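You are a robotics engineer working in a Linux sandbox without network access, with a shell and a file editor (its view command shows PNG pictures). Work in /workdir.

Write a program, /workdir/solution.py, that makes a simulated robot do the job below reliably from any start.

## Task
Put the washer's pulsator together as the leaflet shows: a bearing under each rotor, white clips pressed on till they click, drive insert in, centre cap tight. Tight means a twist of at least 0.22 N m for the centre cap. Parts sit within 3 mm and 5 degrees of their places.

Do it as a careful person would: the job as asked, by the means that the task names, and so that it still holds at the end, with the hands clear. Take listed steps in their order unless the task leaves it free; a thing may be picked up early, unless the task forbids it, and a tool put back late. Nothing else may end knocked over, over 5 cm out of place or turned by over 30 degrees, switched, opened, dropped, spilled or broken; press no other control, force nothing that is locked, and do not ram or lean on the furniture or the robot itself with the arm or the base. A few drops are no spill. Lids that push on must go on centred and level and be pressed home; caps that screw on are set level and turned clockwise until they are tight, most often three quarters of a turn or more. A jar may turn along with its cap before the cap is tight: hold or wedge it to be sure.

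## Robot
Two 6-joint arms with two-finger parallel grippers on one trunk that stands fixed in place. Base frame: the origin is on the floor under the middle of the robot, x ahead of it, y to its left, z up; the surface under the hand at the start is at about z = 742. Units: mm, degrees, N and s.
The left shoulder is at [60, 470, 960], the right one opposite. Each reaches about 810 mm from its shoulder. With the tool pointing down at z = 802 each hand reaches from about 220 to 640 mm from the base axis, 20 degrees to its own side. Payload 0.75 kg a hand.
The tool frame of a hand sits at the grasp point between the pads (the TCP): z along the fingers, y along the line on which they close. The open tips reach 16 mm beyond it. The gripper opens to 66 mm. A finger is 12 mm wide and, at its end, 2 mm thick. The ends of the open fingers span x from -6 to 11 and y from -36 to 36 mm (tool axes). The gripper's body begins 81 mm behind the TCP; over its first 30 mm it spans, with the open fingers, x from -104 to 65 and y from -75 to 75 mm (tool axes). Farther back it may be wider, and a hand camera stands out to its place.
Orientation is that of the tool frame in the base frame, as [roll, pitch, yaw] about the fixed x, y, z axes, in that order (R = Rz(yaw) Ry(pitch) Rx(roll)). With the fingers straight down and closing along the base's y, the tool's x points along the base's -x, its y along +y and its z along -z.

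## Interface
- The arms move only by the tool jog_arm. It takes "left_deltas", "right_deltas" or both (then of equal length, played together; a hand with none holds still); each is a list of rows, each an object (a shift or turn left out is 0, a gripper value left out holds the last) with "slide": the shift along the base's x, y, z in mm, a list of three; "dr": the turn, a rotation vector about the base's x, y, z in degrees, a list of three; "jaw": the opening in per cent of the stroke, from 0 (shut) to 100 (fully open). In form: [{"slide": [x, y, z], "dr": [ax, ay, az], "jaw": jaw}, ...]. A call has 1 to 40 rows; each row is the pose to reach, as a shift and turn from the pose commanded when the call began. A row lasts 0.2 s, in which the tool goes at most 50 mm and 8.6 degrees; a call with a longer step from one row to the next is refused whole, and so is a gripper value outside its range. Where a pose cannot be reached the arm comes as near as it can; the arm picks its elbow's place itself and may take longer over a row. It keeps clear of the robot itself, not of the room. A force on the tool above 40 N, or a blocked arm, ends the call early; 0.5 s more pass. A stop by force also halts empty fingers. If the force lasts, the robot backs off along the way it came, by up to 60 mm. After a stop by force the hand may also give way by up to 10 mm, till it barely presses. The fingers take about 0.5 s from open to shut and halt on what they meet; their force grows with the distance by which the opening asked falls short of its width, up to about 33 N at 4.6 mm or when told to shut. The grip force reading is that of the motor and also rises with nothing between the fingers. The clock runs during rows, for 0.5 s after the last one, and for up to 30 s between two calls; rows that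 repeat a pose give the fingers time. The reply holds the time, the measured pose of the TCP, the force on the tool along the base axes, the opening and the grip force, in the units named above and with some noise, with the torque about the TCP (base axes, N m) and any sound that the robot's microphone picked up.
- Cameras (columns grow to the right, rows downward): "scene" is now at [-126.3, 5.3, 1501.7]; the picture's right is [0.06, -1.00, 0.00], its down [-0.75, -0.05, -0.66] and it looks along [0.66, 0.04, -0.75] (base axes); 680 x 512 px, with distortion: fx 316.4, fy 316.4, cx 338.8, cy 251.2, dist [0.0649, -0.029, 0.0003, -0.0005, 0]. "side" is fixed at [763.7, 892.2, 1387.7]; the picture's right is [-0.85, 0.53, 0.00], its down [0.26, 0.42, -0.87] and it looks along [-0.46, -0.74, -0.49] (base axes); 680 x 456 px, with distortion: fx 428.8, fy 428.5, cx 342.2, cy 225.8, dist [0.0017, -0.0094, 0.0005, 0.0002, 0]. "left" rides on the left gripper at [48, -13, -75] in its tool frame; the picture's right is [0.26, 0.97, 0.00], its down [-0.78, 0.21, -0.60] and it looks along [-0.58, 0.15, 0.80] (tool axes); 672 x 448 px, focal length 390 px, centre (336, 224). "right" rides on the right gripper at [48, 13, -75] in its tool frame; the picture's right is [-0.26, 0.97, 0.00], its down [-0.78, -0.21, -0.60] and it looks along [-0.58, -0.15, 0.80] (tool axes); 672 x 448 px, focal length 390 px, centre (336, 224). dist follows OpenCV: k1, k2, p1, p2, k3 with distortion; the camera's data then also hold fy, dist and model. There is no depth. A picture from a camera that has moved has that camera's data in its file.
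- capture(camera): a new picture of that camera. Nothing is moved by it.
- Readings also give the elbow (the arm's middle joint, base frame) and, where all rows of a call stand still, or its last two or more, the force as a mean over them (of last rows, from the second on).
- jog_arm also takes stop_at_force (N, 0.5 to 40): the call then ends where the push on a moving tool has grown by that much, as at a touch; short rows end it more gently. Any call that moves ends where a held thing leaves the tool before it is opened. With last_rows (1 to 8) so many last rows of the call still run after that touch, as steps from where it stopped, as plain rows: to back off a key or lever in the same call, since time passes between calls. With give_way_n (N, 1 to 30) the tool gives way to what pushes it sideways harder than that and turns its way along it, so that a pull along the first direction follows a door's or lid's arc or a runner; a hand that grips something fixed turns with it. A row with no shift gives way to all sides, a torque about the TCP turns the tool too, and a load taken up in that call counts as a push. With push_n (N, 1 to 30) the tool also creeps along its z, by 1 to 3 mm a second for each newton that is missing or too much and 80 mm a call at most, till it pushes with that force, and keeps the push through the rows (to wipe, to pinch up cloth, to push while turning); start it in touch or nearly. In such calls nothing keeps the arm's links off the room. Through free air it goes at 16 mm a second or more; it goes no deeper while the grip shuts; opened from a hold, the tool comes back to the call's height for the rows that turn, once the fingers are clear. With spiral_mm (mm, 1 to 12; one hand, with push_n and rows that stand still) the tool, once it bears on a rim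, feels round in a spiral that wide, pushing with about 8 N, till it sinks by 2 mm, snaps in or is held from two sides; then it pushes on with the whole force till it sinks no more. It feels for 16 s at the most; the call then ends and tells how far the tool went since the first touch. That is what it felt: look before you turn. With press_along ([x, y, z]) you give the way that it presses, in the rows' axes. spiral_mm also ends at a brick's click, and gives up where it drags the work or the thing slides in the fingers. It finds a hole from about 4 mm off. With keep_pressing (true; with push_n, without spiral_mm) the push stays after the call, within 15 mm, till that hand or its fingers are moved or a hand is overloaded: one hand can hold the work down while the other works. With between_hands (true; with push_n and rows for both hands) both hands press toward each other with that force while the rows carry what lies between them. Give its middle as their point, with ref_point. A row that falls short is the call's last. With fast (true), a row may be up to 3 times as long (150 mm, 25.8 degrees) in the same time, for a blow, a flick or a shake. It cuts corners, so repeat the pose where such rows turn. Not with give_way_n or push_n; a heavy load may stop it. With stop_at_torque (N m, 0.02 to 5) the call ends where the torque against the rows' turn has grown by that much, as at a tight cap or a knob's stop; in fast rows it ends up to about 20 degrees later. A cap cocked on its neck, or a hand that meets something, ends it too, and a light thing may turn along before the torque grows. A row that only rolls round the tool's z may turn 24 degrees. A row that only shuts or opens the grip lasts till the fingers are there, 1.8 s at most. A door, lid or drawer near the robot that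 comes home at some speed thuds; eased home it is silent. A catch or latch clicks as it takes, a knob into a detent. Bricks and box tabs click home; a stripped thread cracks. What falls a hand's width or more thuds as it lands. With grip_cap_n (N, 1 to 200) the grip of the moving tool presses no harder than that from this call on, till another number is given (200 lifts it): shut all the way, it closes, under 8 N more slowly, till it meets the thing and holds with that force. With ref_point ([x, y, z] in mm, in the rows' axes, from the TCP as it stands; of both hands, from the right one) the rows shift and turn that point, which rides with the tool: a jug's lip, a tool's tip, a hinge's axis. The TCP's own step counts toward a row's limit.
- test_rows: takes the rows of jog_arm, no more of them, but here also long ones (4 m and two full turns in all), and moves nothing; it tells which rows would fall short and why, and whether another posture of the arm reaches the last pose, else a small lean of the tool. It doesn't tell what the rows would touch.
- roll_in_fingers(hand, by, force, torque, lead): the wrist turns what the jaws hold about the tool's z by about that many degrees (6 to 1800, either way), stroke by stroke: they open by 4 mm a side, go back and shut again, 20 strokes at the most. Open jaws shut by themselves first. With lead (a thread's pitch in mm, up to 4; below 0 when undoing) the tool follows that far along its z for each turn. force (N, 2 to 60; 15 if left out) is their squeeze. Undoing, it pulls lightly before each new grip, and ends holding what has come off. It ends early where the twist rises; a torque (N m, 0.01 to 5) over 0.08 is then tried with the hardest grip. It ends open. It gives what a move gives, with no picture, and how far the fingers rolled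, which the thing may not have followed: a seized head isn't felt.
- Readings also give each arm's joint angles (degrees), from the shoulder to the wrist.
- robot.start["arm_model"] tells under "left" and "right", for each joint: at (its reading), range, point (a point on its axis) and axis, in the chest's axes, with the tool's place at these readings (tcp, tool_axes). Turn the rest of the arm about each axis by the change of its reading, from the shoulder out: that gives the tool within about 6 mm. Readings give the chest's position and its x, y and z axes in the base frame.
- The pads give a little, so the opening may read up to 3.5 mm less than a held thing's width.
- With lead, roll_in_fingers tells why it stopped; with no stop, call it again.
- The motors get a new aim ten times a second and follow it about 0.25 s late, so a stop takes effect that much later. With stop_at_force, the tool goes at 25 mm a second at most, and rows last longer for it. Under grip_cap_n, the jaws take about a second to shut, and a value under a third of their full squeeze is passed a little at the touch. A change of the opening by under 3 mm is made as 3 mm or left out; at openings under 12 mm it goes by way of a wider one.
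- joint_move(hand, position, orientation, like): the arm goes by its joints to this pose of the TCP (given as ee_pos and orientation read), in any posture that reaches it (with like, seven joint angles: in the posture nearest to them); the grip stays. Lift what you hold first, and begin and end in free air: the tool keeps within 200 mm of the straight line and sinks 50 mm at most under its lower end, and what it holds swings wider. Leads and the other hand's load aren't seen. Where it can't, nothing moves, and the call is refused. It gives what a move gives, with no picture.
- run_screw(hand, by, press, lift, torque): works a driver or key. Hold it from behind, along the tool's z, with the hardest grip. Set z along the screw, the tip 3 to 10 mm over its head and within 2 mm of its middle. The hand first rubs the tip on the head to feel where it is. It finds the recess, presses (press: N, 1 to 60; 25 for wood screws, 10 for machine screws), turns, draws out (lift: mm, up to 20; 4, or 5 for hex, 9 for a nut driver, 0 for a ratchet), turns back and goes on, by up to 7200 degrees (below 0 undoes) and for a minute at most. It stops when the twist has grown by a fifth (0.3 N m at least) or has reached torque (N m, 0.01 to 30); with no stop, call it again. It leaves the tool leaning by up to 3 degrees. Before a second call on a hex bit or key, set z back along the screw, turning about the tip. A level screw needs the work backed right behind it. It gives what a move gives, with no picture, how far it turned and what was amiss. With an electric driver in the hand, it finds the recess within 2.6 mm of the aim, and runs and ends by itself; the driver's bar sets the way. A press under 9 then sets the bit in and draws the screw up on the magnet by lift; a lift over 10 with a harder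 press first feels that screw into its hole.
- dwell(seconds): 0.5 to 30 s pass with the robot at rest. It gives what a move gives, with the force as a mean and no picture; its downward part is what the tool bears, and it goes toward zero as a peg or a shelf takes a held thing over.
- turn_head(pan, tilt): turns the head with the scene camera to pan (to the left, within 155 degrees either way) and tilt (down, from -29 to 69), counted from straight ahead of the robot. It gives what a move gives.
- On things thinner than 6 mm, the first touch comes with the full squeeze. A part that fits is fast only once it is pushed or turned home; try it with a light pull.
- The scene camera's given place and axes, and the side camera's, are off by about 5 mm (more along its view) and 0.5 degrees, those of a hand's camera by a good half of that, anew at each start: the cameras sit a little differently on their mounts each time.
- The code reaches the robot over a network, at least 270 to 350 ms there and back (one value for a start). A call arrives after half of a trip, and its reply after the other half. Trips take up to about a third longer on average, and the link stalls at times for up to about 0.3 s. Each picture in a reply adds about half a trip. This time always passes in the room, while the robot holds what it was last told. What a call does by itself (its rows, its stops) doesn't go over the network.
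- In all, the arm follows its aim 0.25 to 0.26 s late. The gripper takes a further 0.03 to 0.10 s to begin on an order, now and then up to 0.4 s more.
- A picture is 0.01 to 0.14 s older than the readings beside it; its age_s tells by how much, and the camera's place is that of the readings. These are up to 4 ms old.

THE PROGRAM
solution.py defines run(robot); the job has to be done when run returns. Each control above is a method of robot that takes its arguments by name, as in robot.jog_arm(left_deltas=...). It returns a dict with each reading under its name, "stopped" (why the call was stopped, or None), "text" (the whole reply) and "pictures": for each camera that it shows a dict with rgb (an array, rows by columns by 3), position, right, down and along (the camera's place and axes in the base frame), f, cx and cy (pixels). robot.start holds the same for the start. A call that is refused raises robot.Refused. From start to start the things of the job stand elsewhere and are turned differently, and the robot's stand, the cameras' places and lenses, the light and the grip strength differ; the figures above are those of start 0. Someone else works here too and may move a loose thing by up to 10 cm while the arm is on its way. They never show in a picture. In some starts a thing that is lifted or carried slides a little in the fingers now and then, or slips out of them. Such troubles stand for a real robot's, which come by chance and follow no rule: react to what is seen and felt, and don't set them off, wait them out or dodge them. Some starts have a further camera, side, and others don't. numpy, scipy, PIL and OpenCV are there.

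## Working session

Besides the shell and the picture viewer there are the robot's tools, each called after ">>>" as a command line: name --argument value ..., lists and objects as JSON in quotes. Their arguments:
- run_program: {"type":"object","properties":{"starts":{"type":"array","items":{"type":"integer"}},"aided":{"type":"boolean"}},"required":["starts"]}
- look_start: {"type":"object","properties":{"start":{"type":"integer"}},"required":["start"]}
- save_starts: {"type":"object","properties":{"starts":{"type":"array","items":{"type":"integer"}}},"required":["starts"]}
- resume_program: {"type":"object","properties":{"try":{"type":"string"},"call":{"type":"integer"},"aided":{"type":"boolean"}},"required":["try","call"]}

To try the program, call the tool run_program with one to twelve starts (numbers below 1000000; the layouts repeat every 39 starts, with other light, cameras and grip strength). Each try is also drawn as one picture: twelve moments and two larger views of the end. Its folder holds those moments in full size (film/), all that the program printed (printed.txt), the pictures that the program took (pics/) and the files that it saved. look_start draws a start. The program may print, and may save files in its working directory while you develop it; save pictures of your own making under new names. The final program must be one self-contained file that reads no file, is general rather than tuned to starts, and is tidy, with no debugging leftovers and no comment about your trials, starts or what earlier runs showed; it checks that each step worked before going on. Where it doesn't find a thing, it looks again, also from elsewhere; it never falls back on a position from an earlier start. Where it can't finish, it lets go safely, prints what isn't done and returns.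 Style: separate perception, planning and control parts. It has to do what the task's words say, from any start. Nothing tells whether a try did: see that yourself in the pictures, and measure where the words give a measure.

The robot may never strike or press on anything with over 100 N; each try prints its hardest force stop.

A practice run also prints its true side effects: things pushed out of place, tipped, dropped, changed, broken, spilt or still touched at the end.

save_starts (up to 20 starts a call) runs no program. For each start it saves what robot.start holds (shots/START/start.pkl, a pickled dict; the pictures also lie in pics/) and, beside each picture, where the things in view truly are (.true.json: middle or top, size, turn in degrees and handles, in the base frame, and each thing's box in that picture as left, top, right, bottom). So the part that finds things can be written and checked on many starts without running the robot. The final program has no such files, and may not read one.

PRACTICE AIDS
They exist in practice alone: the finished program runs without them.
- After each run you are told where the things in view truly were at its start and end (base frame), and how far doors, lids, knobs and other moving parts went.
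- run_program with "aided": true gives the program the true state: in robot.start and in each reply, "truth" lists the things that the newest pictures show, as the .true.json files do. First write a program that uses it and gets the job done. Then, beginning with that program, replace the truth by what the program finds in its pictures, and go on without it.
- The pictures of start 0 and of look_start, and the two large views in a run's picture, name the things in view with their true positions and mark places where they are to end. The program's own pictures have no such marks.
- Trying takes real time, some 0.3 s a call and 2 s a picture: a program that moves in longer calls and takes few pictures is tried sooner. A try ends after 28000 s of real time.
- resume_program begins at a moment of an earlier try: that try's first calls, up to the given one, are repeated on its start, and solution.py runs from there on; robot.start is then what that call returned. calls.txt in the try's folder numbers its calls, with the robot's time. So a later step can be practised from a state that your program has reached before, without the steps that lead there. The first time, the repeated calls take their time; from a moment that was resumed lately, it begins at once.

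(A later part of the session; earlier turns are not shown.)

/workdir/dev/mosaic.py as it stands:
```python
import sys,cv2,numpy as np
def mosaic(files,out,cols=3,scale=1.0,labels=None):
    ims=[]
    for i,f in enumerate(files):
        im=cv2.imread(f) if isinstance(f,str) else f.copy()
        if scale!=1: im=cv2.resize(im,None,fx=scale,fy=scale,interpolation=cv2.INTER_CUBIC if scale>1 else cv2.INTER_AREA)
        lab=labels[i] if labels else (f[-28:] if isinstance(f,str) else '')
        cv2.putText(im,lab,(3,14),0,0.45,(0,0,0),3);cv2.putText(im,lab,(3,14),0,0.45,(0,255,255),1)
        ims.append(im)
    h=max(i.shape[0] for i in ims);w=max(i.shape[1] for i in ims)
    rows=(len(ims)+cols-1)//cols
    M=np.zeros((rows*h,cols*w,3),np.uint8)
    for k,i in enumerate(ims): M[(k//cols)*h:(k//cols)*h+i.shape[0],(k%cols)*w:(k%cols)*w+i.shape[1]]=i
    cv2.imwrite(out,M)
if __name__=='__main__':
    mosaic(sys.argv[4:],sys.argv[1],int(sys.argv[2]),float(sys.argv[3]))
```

View /workdir/tmp/m.png

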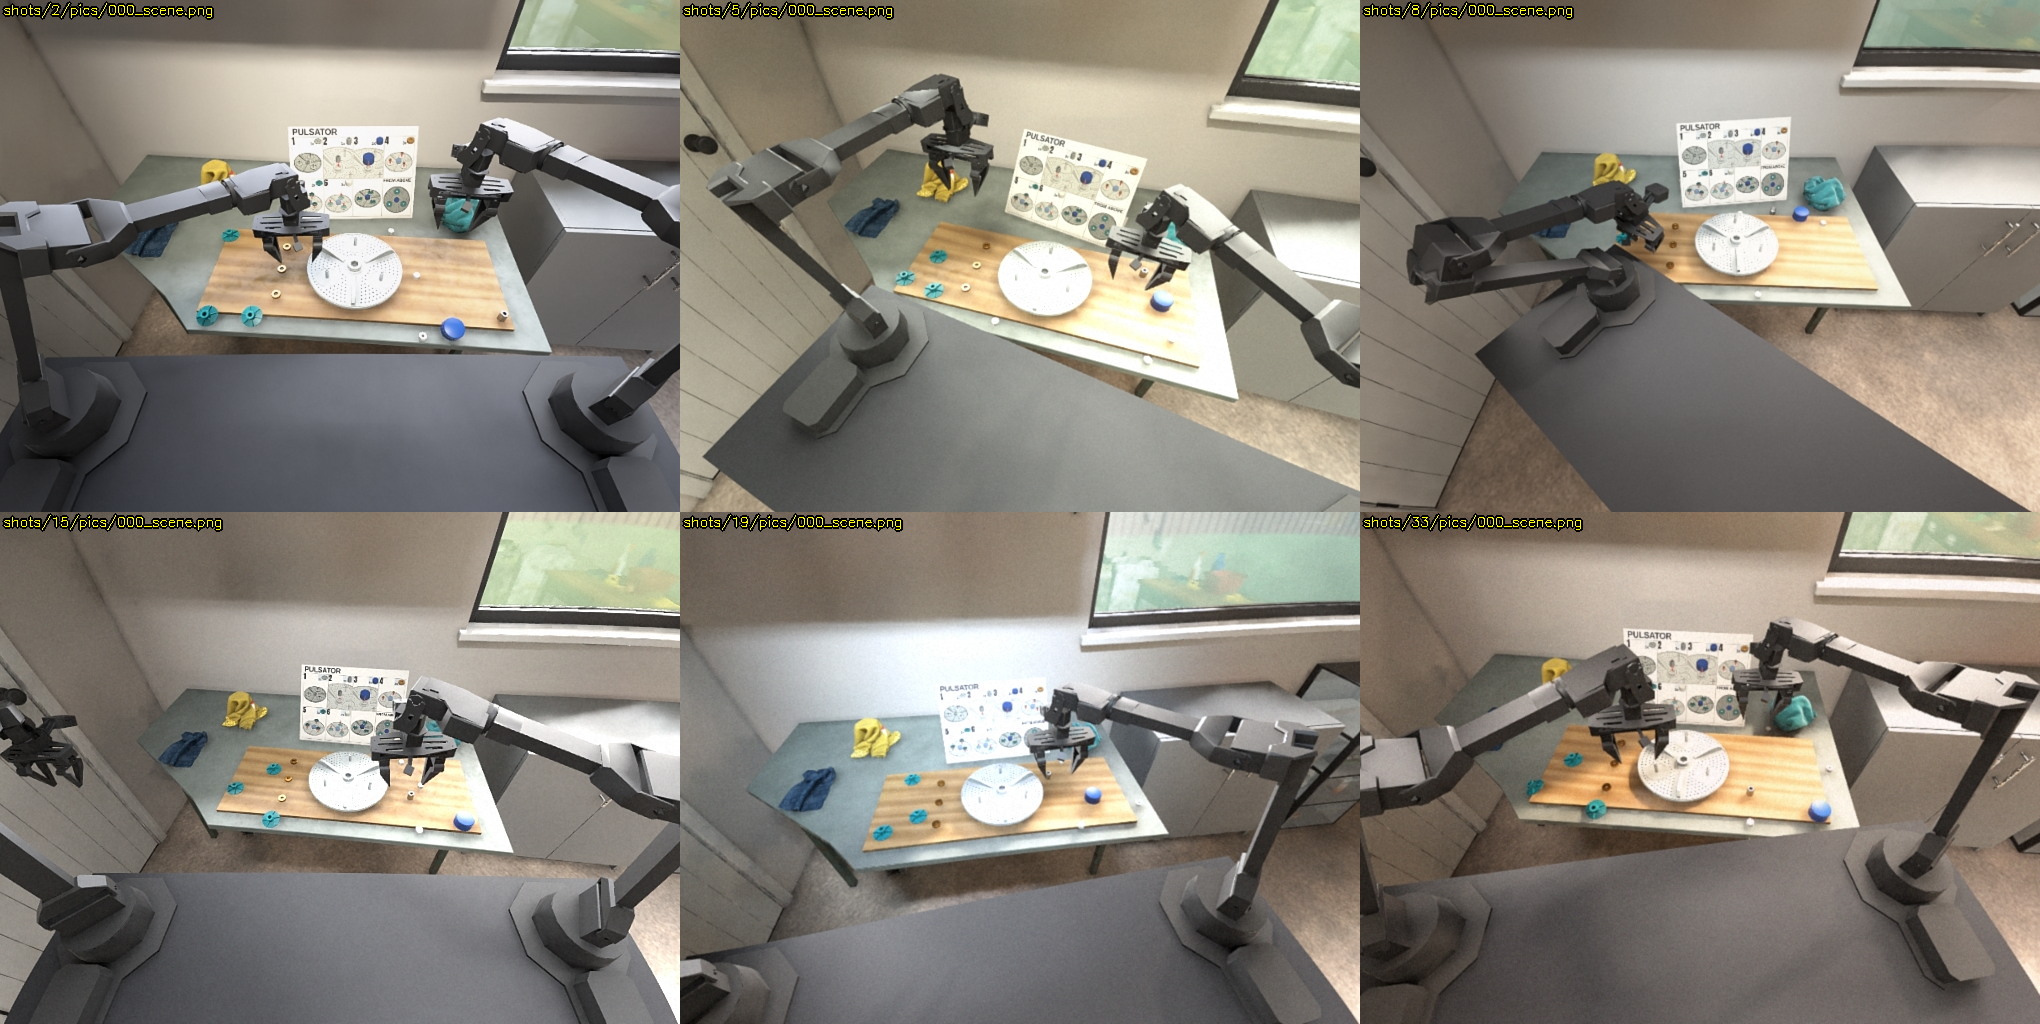

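View /workdir/tmp/m2.png

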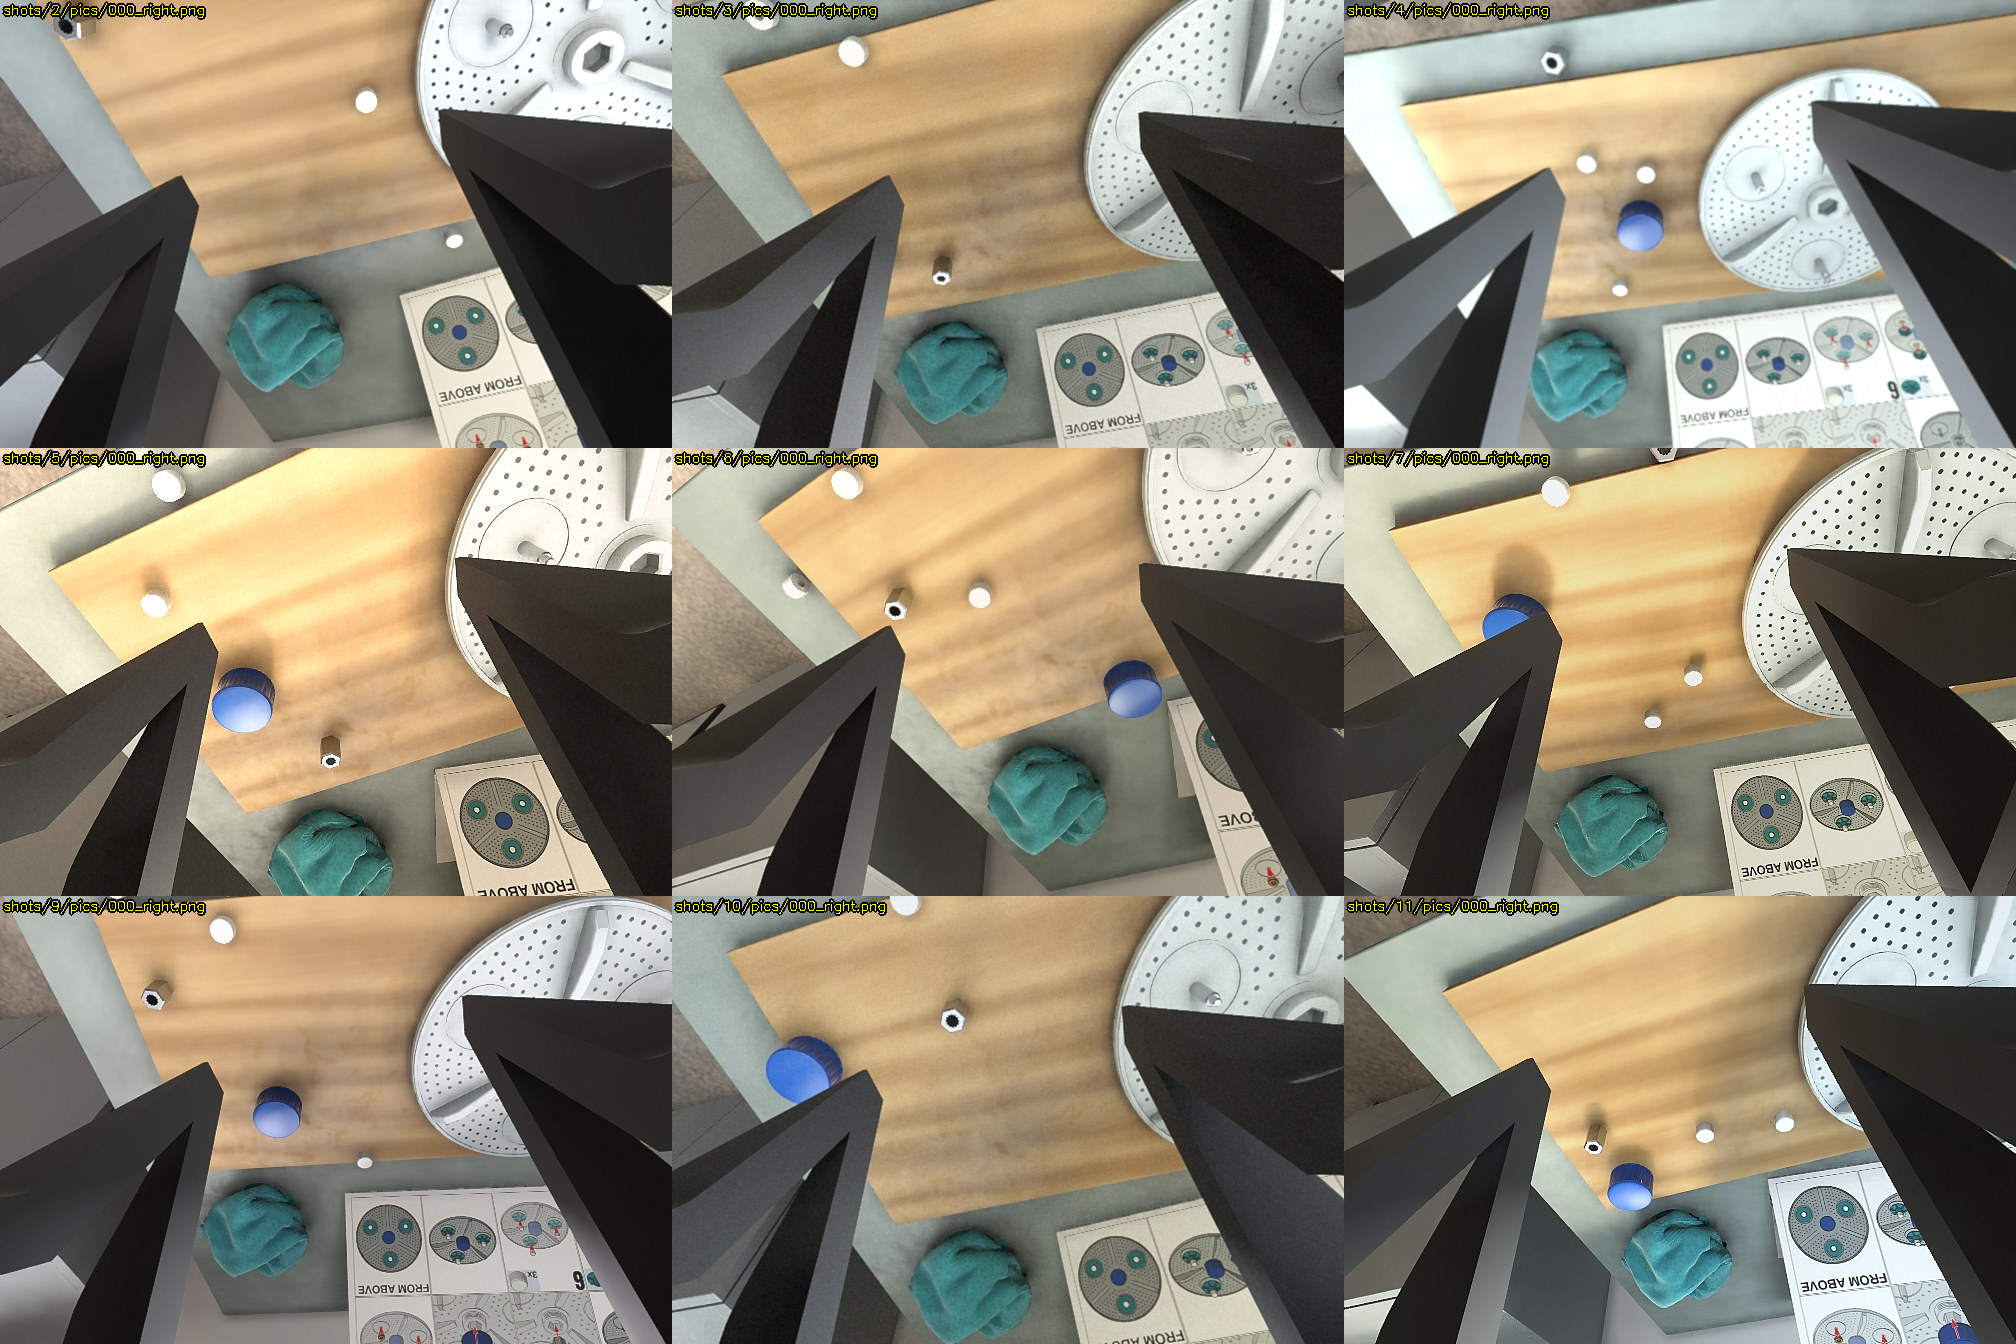

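```bash
cd /workdir; cat > dev/xlib.py <<'E'
import numpy as np, pickle, time
from scipy.spatial.transform import Rotation as Rot
DOWN=np.diag([-1.,1,-1])
def rv(v): return Rot.from_rotvec(np.radians(v)).as_matrix()
def rpy(a): return Rot.from_euler('xyz',a,degrees=True).as_matrix()
def logm(R): return np.degrees(Rot.from_matrix(R).as_rotvec())
class X:
    def __init__(s,robot):
        s.r=robot; s.last=robot.start; s.log=[('start',{},robot.start)]
        s.cmd={h:s.pose(h) for h in('left','right')}
    def pose(s,h): return np.array(s.last[h+'_ee_pos'],float), rpy(s.last[h+'_orientation'])
    def call(s,name,verbose=False,**k):
        try: r=getattr(s.r,name)(**k)
        except s.r.Refused as e:
            print('REFUSED',name,e); return None
        s.log.append((name,k,r))
        if 'left_ee_pos' in r: s.last=r
        if verbose: print('>>',name,{a:b for a,b in k.items() if 'deltas' not in a},list(r.get('pictures',{})),'\n',r['text'])
        return r
    def move(s,h,p=None,R=None,jaw=None,v=40,w=8,hold=0,verbose=False,**k):
        p0,R0=s.cmd[h]
        p=p0 if p is None else np.array(p,float); R=R0 if R is None else R
        d=p-p0; a=logm(R@R0.T)
        n=max(1,int(np.ceil(max(np.linalg.norm(d)/v,np.linalg.norm(a)/w))))
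        rows=[{'slide':(d*i/n).tolist(),'dr':(a*i/n).tolist()} for i in range(1,n+1)]
        rows+=[dict(rows[-1]) for _ in range(hold)]
        if jaw is not None:
            for r in rows: r['jaw']=jaw
        r=s.call('jog_arm',verbose,**{h+'_deltas':rows},**k)
        if r is None: return r
        s.cmd[h]=(p,R)
        pm,Rm=s.pose(h)
        print(len(s.log)-1,h,'t',r['t'],'cmd',p.round(1),'err',(pm-p).round(1),logm(Rm@R.T).round(2),'F',r[h+'_force'],'gap',r[h+'_finger_gap'],r['stopped'])
        return r
    def save(s):
        pickle.dump(s.log,open('log.pkl','wb'))
E
cat > dev/x1.py <<'E'
def run(robot):
    import os; print(os.getcwd(), os.listdir('.'))
    x=X(robot)
    print(robot.start.keys())
    x.move('right',[480,-110,1000],rv([0,0,-12])@rv([0,-25,0])@DOWN,verbose=True)
    x.call('capture',True,camera='right')
    x.move('left',[400,300,980],DOWN)
    x.move('right',[600,-20,930],rv([0,0,-12])@rv([0,-35,0])@DOWN)
    x.call('capture',camera='right')
    x.move('right',[570,-150,930],rv([0,0,-12])@rv([0,-35,0])@DOWN)
    x.call('capture',camera='right')
    x.move('right',[461,-11,900],DOWN)
    x.call('capture',camera='right')
    x.move('right',[461,-11,855],DOWN)
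    x.call('capture',camera='right')
    x.call('dwell',True,seconds=1)
    x.move('right',[461,-11,900],DOWN,jaw=30)
    x.call('capture',camera='right')
    x.move('right',[461,-11,900],DOWN,jaw=0)
    x.call('capture',camera='right')
    x.move('right',[390,-334,900],DOWN,jaw=100)
    for p in ([390,-334,830],[428,-470,800],[317,-441,800],[230,-291,800]):
        x.move('right',[p[0],p[1],860],DOWN)
        x.move('right',p,DOWN)
        x.call('capture',camera='right')
        x.move('right',[p[0],p[1],860],DOWN)
    for p in ([408,220,810],[426,378,820],[662,139,830]):
        x.move('left',[p[0],p[1],880],DOWN)
        x.move('left',p,DOWN)
        x.call('capture',camera='left')
        x.move('left',[p[0],p[1],880],DOWN)
    x.call('test_rows',True,left_deltas=[{'slide':[300,0,0]}])
    x.call('turn_head',True,pan=0,tilt=45)
    x.call('capture',camera='scene')
    x.save()
E
cat dev/xlib.py dev/x1.py > solution.py
```

```text
(no output)
```

>>> run_program --starts '[0]' --aided true

```text
start 0: the program ran to its end; ended at 57 s after 48 calls; force stops 0; side effects: none; picture: runs/004_start0/film.png
truly, at the start (base frame, mm): rotor bearing middle [408.0, 220.0, 762.0], turned -102.0 degrees; small rotor middle [426.0, 378.0, 765.0], turned -156.0 degrees; rotor bearing middle [496.0, 201.0, 762.0], turned -102.0 degrees; small rotor middle [662.0, 139.0, 764.0], turned 144.0 degrees; rotor bearing middle [584.0, 182.0, 762.0], turned -102.0 degrees; small rotor middle [649.0, 368.0, 765.0], turned -30.0 degrees; drive insert middle [317.0, -441.0, 752.0], turned -175.0 degrees; rotor clip middle [599.0, -229.0, 749.0], turned 53.0 degrees; rotor clip middle [206.0, -291.0, 749.0], turned -27.0 degrees; rotor clip middle [428.0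, -470.0, 752.0], turned -134.0 degrees; centre cap middle [390.0, -334.0, 770.0], turned -68.0 degrees; pulsator disc middle [461.0, -11.0, 788.0], turned -102.0 degrees; pulsator parts board middle [461.0, -11.0, 755.0], turned -102.0 degrees; teal t-shirt middle [659.0, -419.0, 772.0], its own corners (two of the hem, then the upper outer ends) [[716.0, -415.0, 744.0], [691.0, -474.0, 744.0], [647.0, -519.0, 744.0], [618.0, -394.0, 743.0]], the middle of its top edge [653.0, -473.0, 770.0], 21% lying open
truly, at the end (base frame, mm): rotor bearing middle [408.0, 220.0, 762.0], turned -102.0 degrees; small rotor middle [426.0, 378.0, 765.0], turned -156.0 degrees; rotor bearing middle [496.0, 201.0, 762.0], turned -102.0 degrees; small rotor middle [662.0, 139.0, 764.0], turned 144.0 degrees; rotor bearing middle [584.0, 182.0, 762.0], turned -102.0 degrees; small rotor middle [649.0, 368.0, 765.0], turned -30.0 degrees; drive insert middle [317.0, -441.0, 752.0], turned -175.0 degrees; rotor clip middle [599.0, -229.0, 749.0], turned 53.0 degrees; rotor clip middle [206.0, -291.0, 749.0], turned -27.0 degrees; rotor clip middle [428.0, -470.0, 752.0], turned -134.0 degrees; centre cap middle [390.0, -334.0, 770.0], turned -68.0 degrees; pulsator disc middle [461.0, -11.0, 788.0], turned -102.0 degrees; pulsator parts board middle [461.0, -11.0, 755.0], turned -102.0 degrees; pulsator leaflet middle [784.0, -99.0, 875.0], turned -106.0 degrees
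 65.7 None
27 right t 32.7 cmd [ 317. -441.  800.] err [-49.  -37.2  39.1] [ 0.3   3.2  -0.01] F [1.5, -0.5, 2.2] gap 65.7 None
29 right t 34.5 cmd [ 317. -441.  860.] err [-55.7 -37.   28. ] [ 0.4   4.8  -0.02] F [-1.8, -0.2, -4.4] gap 65.7 None
30 right t 36.4 cmd [ 230. -291.  860.] err [-54.7 -43.3  33.2] [-0.29  3.8  -0.29] F [-2.9, -3.2, -0.5] gap 65.7 None
31 right t 37.6 cmd [ 230. -291.  800.] err [-48.9 -36.8  55.7] [ 0.4   3.1  -0.01] F [0.2, 0.5, 3.7] gap 65.7 None
33 right t 39.5 cmd [ 230. -291.  860.] err [-53.4 -41.7  45.6] [-0.7   4.3   0.03] F [-0.6, 0.2, -4.1] gap 65.7 None
34 left t 41.2 cmd [408. 220. 880.] err [-2.9  5.   5.8] [-0.5  0.1  0. ] F [-4.6, 3.8, -0.2] gap 66.0 None
35 left t 42.4 cmd [408. 220. 810.] err [2.5 0.4 9.4] [-0.9 -0.6 -0. ] F [2.5, -1.2, 2.1] gap 66.0 None
37 left t 44.2 cmd [408. 220. 880.] err [ -3.7   4.3 -11.9] [ 0.4  1.4 -0.1] F [0.1, -0.3, -4.4] gap 66.0 None
38 left t 45.8 cmd [426. 378. 880.] err [-2.3 -0.3 -2.5] [-0.4  1.1 -0.2] F [5.6, -0.7, -1.5] gap 66.0 None
39 left t 47.1 cmd [426. 378. 820.] err [ 0.2  0.9 10.8] [-0.9  -0.7  -0.11] F [0.8, -0.3, 1.9] gap 66.0 None
41 left t 48.8 cmd [426. 378. 880.] err [-6.5  1.8 -7.1] [-0.6   1.5  -0.09] F [0.3, 0.8, -3.0] gap 66.0 None
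42 left t 51.1 cmd [662. 139. 880.] err [-68.2  68.    3. ] [-1.  -0.3 -0.3] F [-5.4, 2.7, 0.0] gap 66.0 None
43 left t 52.4 cmd [662. 139. 830.] err [-72.5  71.2 -18.5] [ 0.1  1.7 -0.1] F [11.5, -6.3, -0.8] gap 66.0 None
45 left t 54.2 cmd [662. 139. 880.] err [-69.7  67.4  -1.3] [-0.7  0.2 -0.3] F [-6.5, 2.4, 0.3] gap 66.0 None
>> test_rows {} [] 
 left hand would fall short: row 1 (row 1: the arm is stretched; short by 301.0 mm and 0.0 degrees; no clear posture reaches the last pose from here)
>> turn_head {'pan': 0, 'tilt': 45} [] 
 t: 56.0
left_ee_pos: [592.1, 206.6, 879.0]
left_orientation: [-179.3, -0.2, 179.7]
left_force: [-5.4, 3.5, -0.4]
left_torque: [-0.06, -0.12, -0.02]
left_finger_gap: 66.0
left_gripper_force: 0.1
left_joint angles: [26.1, 64.5, 0.0, 17.3, 0.8, 98.2, 25.8]
left_elbow: [326.1, 340.0, 1035.1]
right_ee_pos: [176.7, -332.6, 906.7]
right_orientation: [-179.3, -4.3, 180.0]
right_force: [0.0, 0.5, -3.9]
right_torque: [0.11, -0.12, 0.01]
right_finger_gap: 65.7
right_gripper_force: 0.1
right_joint angles: [46.7, -23.7, 0.0, 144.3, 3.0, 62.9, 45.2]
right_elbow: [14.9, -518.1, 1259.1]
chest position: [-0.1, -0.1, 959.9]
chest axes: [[1.0, 0.0, 0.0], [0.0, 1.0, 0.0], [0.0, 0.0, 1.0]]
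head pan, tilt: [0.1, 45.1]
```

```bash
cd /workdir; ls runs/004_start0 runs/004_start0/pics; cat runs/004_start0/printed.txt | cut -c1-400 | head -130; cat runs/004_start0/calls.txt | cut -c1-200 | head -20
```

```text
runs/004_start0:
calls.txt
film
film.png
log.pkl
pics
printed.txt
solution.py

runs/004_start0/pics:
000_left.json
000_left.png
000_right.json
000_right.png
000_scene.json
000_scene.png
000_side.json
000_side.png
002_right.json
002_right.png
006_right.json
006_right.png
008_right.json
008_right.png
010_right.json
010_right.png
013_right.json
013_right.png
017_right.json
017_right.png
019_right.json
019_right.png
024_right.json
024_right.png
029_right.json
029_right.png
033_right.json
033_right.png
038_right.json
038_right.png
043_left.json
043_left.png
048_left.json
048_left.png
053_left.json
053_left.png
057_scene.json
057_scene.png
/workdir/runs/004_start0 ['.link', 'solution.py', 'printed.txt', 'pics']
dict_keys(['stopped', 'text', 't', 'left_ee_pos', 'left_orientation', 'left_force', 'left_torque', 'left_finger_gap', 'left_gripper_force', 'left_joint angles', 'left_elbow', 'right_ee_pos', 'right_orientation', 'right_force', 'right_torque', 'right_finger_gap', 'right_gripper_force', 'right_joint angles', 'right_elbow', 'chest position', 'chest axes', 'head pan, tilt', 'truth', 'pictures', 'arm_m
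>> jog_arm {} [] 
 t: 1.9
left_ee_pos: [340.3, 96.2, 980.3]
left_orientation: [179.2, -0.6, 180.0]
left_force: [-2.4, 3.4, -1.9]
left_torque: [-0.05, -0.11, -0.03]
left_finger_gap: 66.0
left_gripper_force: 0.0
left_joint angles: [53.1, 23.2, 0.0, 73.1, 0.0, 84.8, 53.1]
left_elbow: [164.0, 332.0, 1211.9]
right_ee_pos: [475.2, -114.7, 996.8]
right_orientation: [-179.7, 25.0, 168.4]
right_force: [-6.1, -6.9, -2.5]
right_torque: [0.08, 0.04, 0.06]
right_finger_gap: 66.0
right_gripper_force: 0.2
right_joint angles: [48.3, 29.7, 0.0, 62.8, -22.3, 75.7, 63.3]
right_elbow: [192.9, -320.1, 1190.9]
right joints allow a turn about the tool's z of: [110.0, -230.0]
chest position: [-0.1, -0.1, 959.9]
chest axes: [[1.0, 0.0, 0.0], [0.0, 1.0, 0.0], [0.0, 0.0, 1.0]]
head pan, tilt: [3.7, 48.4]
1 right t 1.9 cmd [ 480. -110. 1000.] err [-4.8 -4.7 -3.2] [-0.27  0.06  0.27] F [-6.1, -6.9, -2.5] gap 66.0 None
>> capture {'camera': 'right'} ['right'] 
 taken
3 left t 4.5 cmd [400. 300. 980.] err [-1.2 -1.2 -2.7] [ 0.   0.9 -0.1] F [6.1, -3.1, 0.2] gap 66.0 None
4 right t 6.1 cmd [600. -20. 930.] err [-53.1 -37.1  25.1] [0.26 4.23 0.62] F [-3.6, -3.8, 0.3] gap 66.0 None
6 right t 8.5 cmd [ 570. -150.  930.] err [-49.7 -34.6  13.4] [-0.4   5.19 -0.01] F [6.5, 6.1, -0.1] gap 66.0 None
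8 right t 11.0 cmd [461. -11. 900.] err [-48.3 -42.1  26.7] [-0.5   3.4  -0.09] F [-8.1, -9.1, -2.9] gap 66.0 None
10 right t 12.8 cmd [461. -11. 855.] err [-47.4 -38.5  32.4] [ 0.11  3.4  -0.3 ] F [2.1, 1.6, 1.3] gap 66.0 None
>> dwell {'seconds': 1} [] 
 t: 15.2
left_ee_pos: [398.9, 299.8, 977.3]
left_orientation: [-179.9, -0.9, 179.9]
left_force: [5.9, -2.9, 0.5]
left_mean force: [5.84, -2.97, 0.75]
left_torque: [0.08, 0.11, 0.03]
left_finger_gap: 66.0
left_gripper_force: 0.1
left_joint angles: [26.4, 6.2, 0.0, 98.3, 0.5, 76.4, 26.1]
left_elbow: [142.2, 429.0, 1251.9]
right_ee_pos: [413.7, -49.5, 885.6]
right_orientation: [180.0, -3.5, 179.7]
right_force: [0.7, -0.1, 1.6]
right_mean force: [0.07, -0.23, 1.71]
right_torque: [-0.12, 0.04, 0.01]
right_finger_gap: 66.0
right_gripper_force: 0.0
right_joint angles: [49.0, 46.9, 0.0, 50.1, 2.7, 85.4, 48.9]
right_elbow: [230.0, -274.1, 1121.9]
chest position: [-0.1, -0.1, 959.9]
chest axes: [[1.0, 0.0, 0.0], [0.0, 1.0, 0.0], [0.0, 0.0, 1.0]]
head pan, tilt: [3.7, 48.4]
13 right t 16.6 cmd [461. -11. 900.] err [-49.9 -41.   14.7] [-1.29  4.6  -0.25] F [-4.7, -5.3, -2.5] gap 19.6 None
15 right t 18.4 cmd [461. -11. 900.] err [-49.4 -40.5  16. ] [-1.09  4.5  -0.26] F [-1.0, -1.8, -1.5] gap 0.0 None
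17 right t 21.5 cmd [ 390. -334.  900.] err [-49.2 -34.6  29.1] [-0.1  4.7 -0.1] F [5.7, 1.7, 1.2] gap 65.7 None
18 right t 22.6 cmd [ 390. -334.  860.] err [-49.2 -36.4  37.4] [ 0.3   3.3  -0.11] F [0.8, 0.3, 2.5] gap 65.7 None
19 right t 23.7 cmd [ 390. -334.  830.] err [-49.7 -36.8  36.5] [ 0.21  3.3  -0.21] F [2.5, 0.6, 2.2] gap 65.7 None
21 right t 25.4 cmd [ 390. -334.  860.] err [-55.9 -38.9  23. ] [-0.3   5.1  -0.09] F [-2.3, 0.6, -3.8] gap 65.7 None
22 right t 27.0 cmd [ 428. -470.  860.] err [-56.4 -34.9  33. ] [ 0.5   3.8  -0.12] F [-5.2, 0.9, -0.9] gap 65.7 None
23 right t 28.3 cmd [ 428. -470.  800.] err [-52.1 -36.9  37.5] [ 0.51  3.4  -0.21] F [1.7, 0.5, 1.3] gap 65.7 None
25 right t 30.1 cmd [ 428. -470.  860.] err [-56.5 -36.4  22.2] [ 0.7   5.3  -0.13] F [-1.6, 0.5, -2.8] gap 65.7 None
26 right t 31.5 cmd [ 317. -441.  860.] err [-48.6 -38.3  32.2] [ 0.3   4.2  -0.01] F [4.2, -1.1, 0.5] gap 65.7 None
27 right t 32.7 cmd [ 317. -441.  800.] err [-49.  -37.2  39.1] [ 0.3   3.2  -0.01] F [1.5, -0.5, 2.2] gap 65.7 None
29 right t 34.5 cmd [ 317. -441.  860.] err [-55.7 -37.   28. ] [ 0.4   4.8  -0.02] F [-1.8, -0.2, -4.4] gap 65.7 None
30 right t 36.4 cmd [ 230. -291.  860.] err [-54.7 -43.3  33.2] [-0.29  3.8  -0.29] F [-2.9, -3.2, -0.5] gap 65.7 None
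31 right t 37.6 cmd [ 230. -291.  800.] err [-48.9 -36.8  55.7] [ 0.4   3.1  -0.01] F [0.2, 0.5, 3.7] gap 65.7 None
33 right t 39.5 cmd [ 230. -291.  860.] err [-53.4 -41.7  45.6] [-0.7   4.3   0.03] F [-0.6, 0.2, -4.1] gap 65.7 None
34 left t 41.2 cmd [408. 220. 880.] err [-2.9  5.   5.8] [-0.5  0.1  0. ] F [-4.6, 3.8, -0.2] gap 66.0 None
35 left t 42.4 cmd [408. 220. 810.] err [2.5 0.4 9.4] [-0.9 -0.6 -0. ] F [2.5, -1.2, 2.1] gap 66.0 None
37 left t 44.2 cmd [408. 220. 880.] err [ -3.7   4.3 -11.9] [ 0.4  1.4 -0.1] F [0.1, -0.3, -4.4] gap 66.0 None
38 left t 45.8 cmd [426. 378. 880.] err [-2.3 -0.3 -2.5] [-0.4  1.1 -0.2] F [5.6, -0.7, -1.5] gap 66.0 None
39 left t 47.1 cmd [426. 378. 820.] err [ 0.2  0.9 10.8] [-0.9  -0.7  -0.11] F [0.8, -0.3, 1.9] gap 66.0 None
41 left t 48.8 cmd [426. 378. 880.] err [-6.5  1.8 -7.1] [-0.6   1.5  -0.09] F [0.3, 0.8, -3.0] gap 66.0 None
42 left t 51.1 cmd [662. 139. 880.] err [-68.2  68.    3. ] [-1.  -0.3 -0.3] F [-5.4, 2.7, 0.0] gap 66.0 None
43 left t 52.4 cmd [662. 139. 830.] err [-72.5  71.2 -18.5] [ 0.1  1.7 -0.1] F [11.5, -6.3, -0.8] gap 66.0 None
45 left t 54.2 cmd [662. 139. 880.] err [-69.7  67.4  -1.3] [-0.7  0.2 -0.3] F [-6.5, 2.4, 0.3] gap 66.0 None
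>> test_rows {} [] 
 left hand would fall short: row 1 (row 1: the arm is stretched; short by 301.0 mm and 0.0 degrees; no clear posture reaches the last pose from here)
>> turn_head {'pan': 0, 'tilt': 45} [] 
 t: 56.0
left_ee_pos: [592.1, 206.6, 879.0]
left_orientation: [-179.3, -0.2, 179.7]
left_force: [-5.4, 3.5, -0.4]
left_torque: [-0.06, -0.12, -0.02]
left_finger_gap: 66.0
left_gripper_force: 0.1
left_joint angles: [26.1, 64.5, 0.0, 17.3, 0.8, 98.2, 25.8]
left_elbow: [326.1, 340.0, 1035.1]
right_ee_pos: [176.7, -332.6, 906.7]
right_orientation: [-179.3, -4.3, 180.0]
right_force: [0.0, 0.5, -3.9]
right_torque: [0.11, -0.12, 0.01]
right_finger_gap: 65.7
right_gripper_force: 0.1
right_joint angles: [46.7, -23.7, 0.0, 144.3, 3.0, 62.9, 45.2]
right_elbow: [14.9, -518.1, 1259.1]
chest position: [-0.1, -0.1, 959.9]
chest axes: [[1.0, 0.0, 0.0], [0.0, 1.0, 0.0], [0.0, 0.0, 1.0]]
head pan, tilt: [0.1, 45.1]
1 1.9 s jog_arm
2 2.3 s capture
3 4.5 s jog_arm
4 6.1 s jog_arm
5 6.4 s capture
6 8.5 s jog_arm
7 8.9 s capture
8 11.0 s jog_arm
9 11.3 s capture
10 12.8 s jog_arm
11 13.2 s capture
12 15.2 s dwell
13 16.6 s jog_arm
14 16.9 s capture
15 18.4 s jog_arm
16 18.7 s capture
17 21.5 s jog_arm
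18 22.6 s jog_arm
19 23.7 s jog_arm
20 24.1 s capture
```

View /workdir/runs/004_start0/film.png

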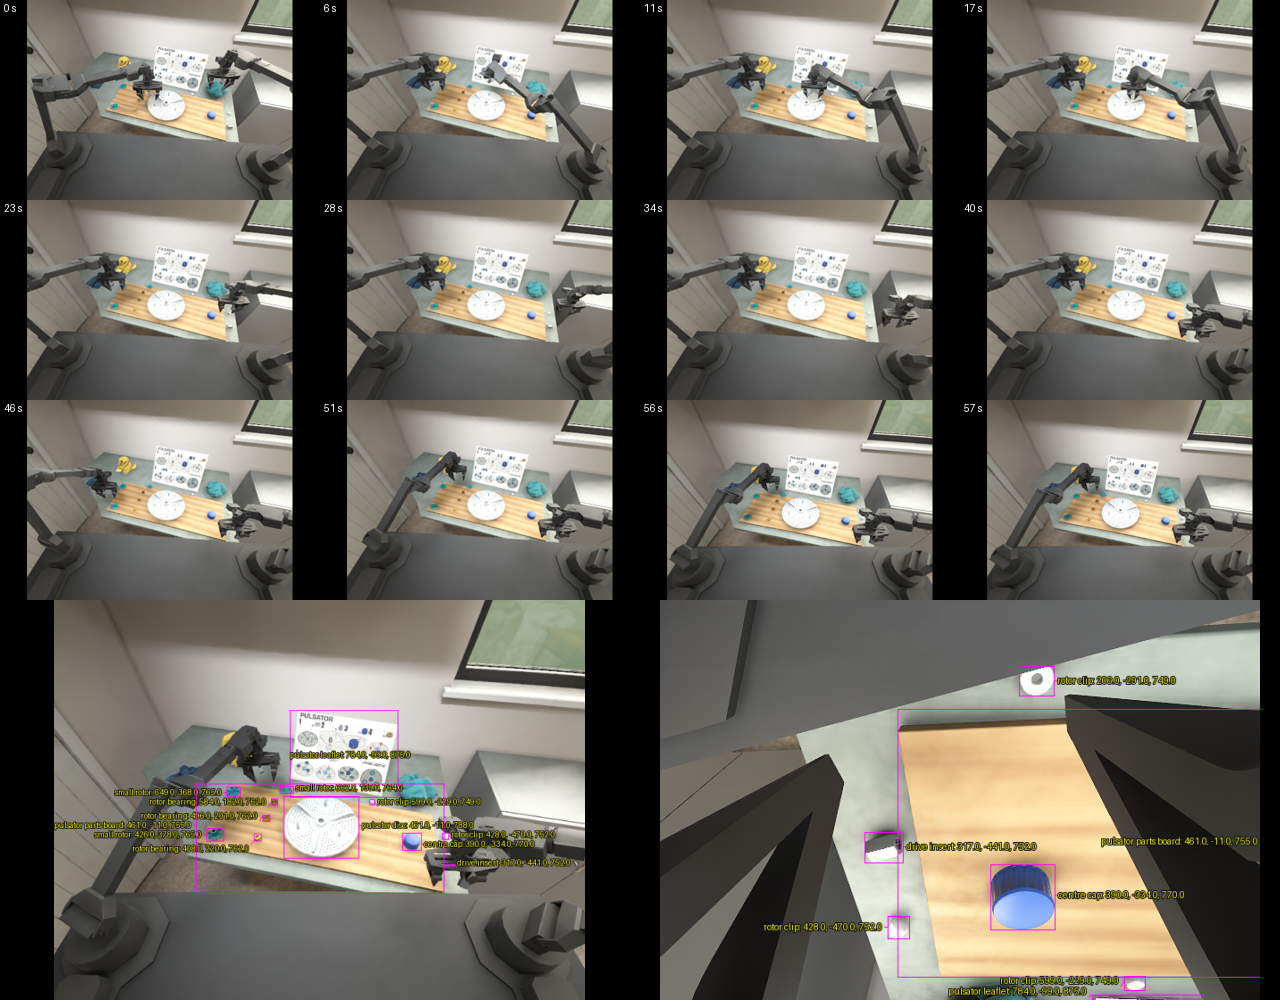

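```bash
cd /workdir; python3 - <<'E'
import cv2,sys
sys.path.insert(0,'dev')
from mosaic import mosaic
P='runs/004_start0/pics/'
mosaic([cv2.rotate(cv2.imread(P+f'{n}_right.png'),cv2.ROTATE_180) for n in('002','006','008')]+[cv2.resize(cv2.imread(P+'057_scene.png')[130:260,280:475],(672,448),interpolation=cv2.INTER_CUBIC)],'tmp/m.png',2,1.4)
mosaic([P+f'{n}.png' for n in('010_right','013_right','017_right','019_right','024_right','029_right','033_right','043_left','048_left')],'tmp/m2.png',3,1)
E
```

```text
(no output)
```

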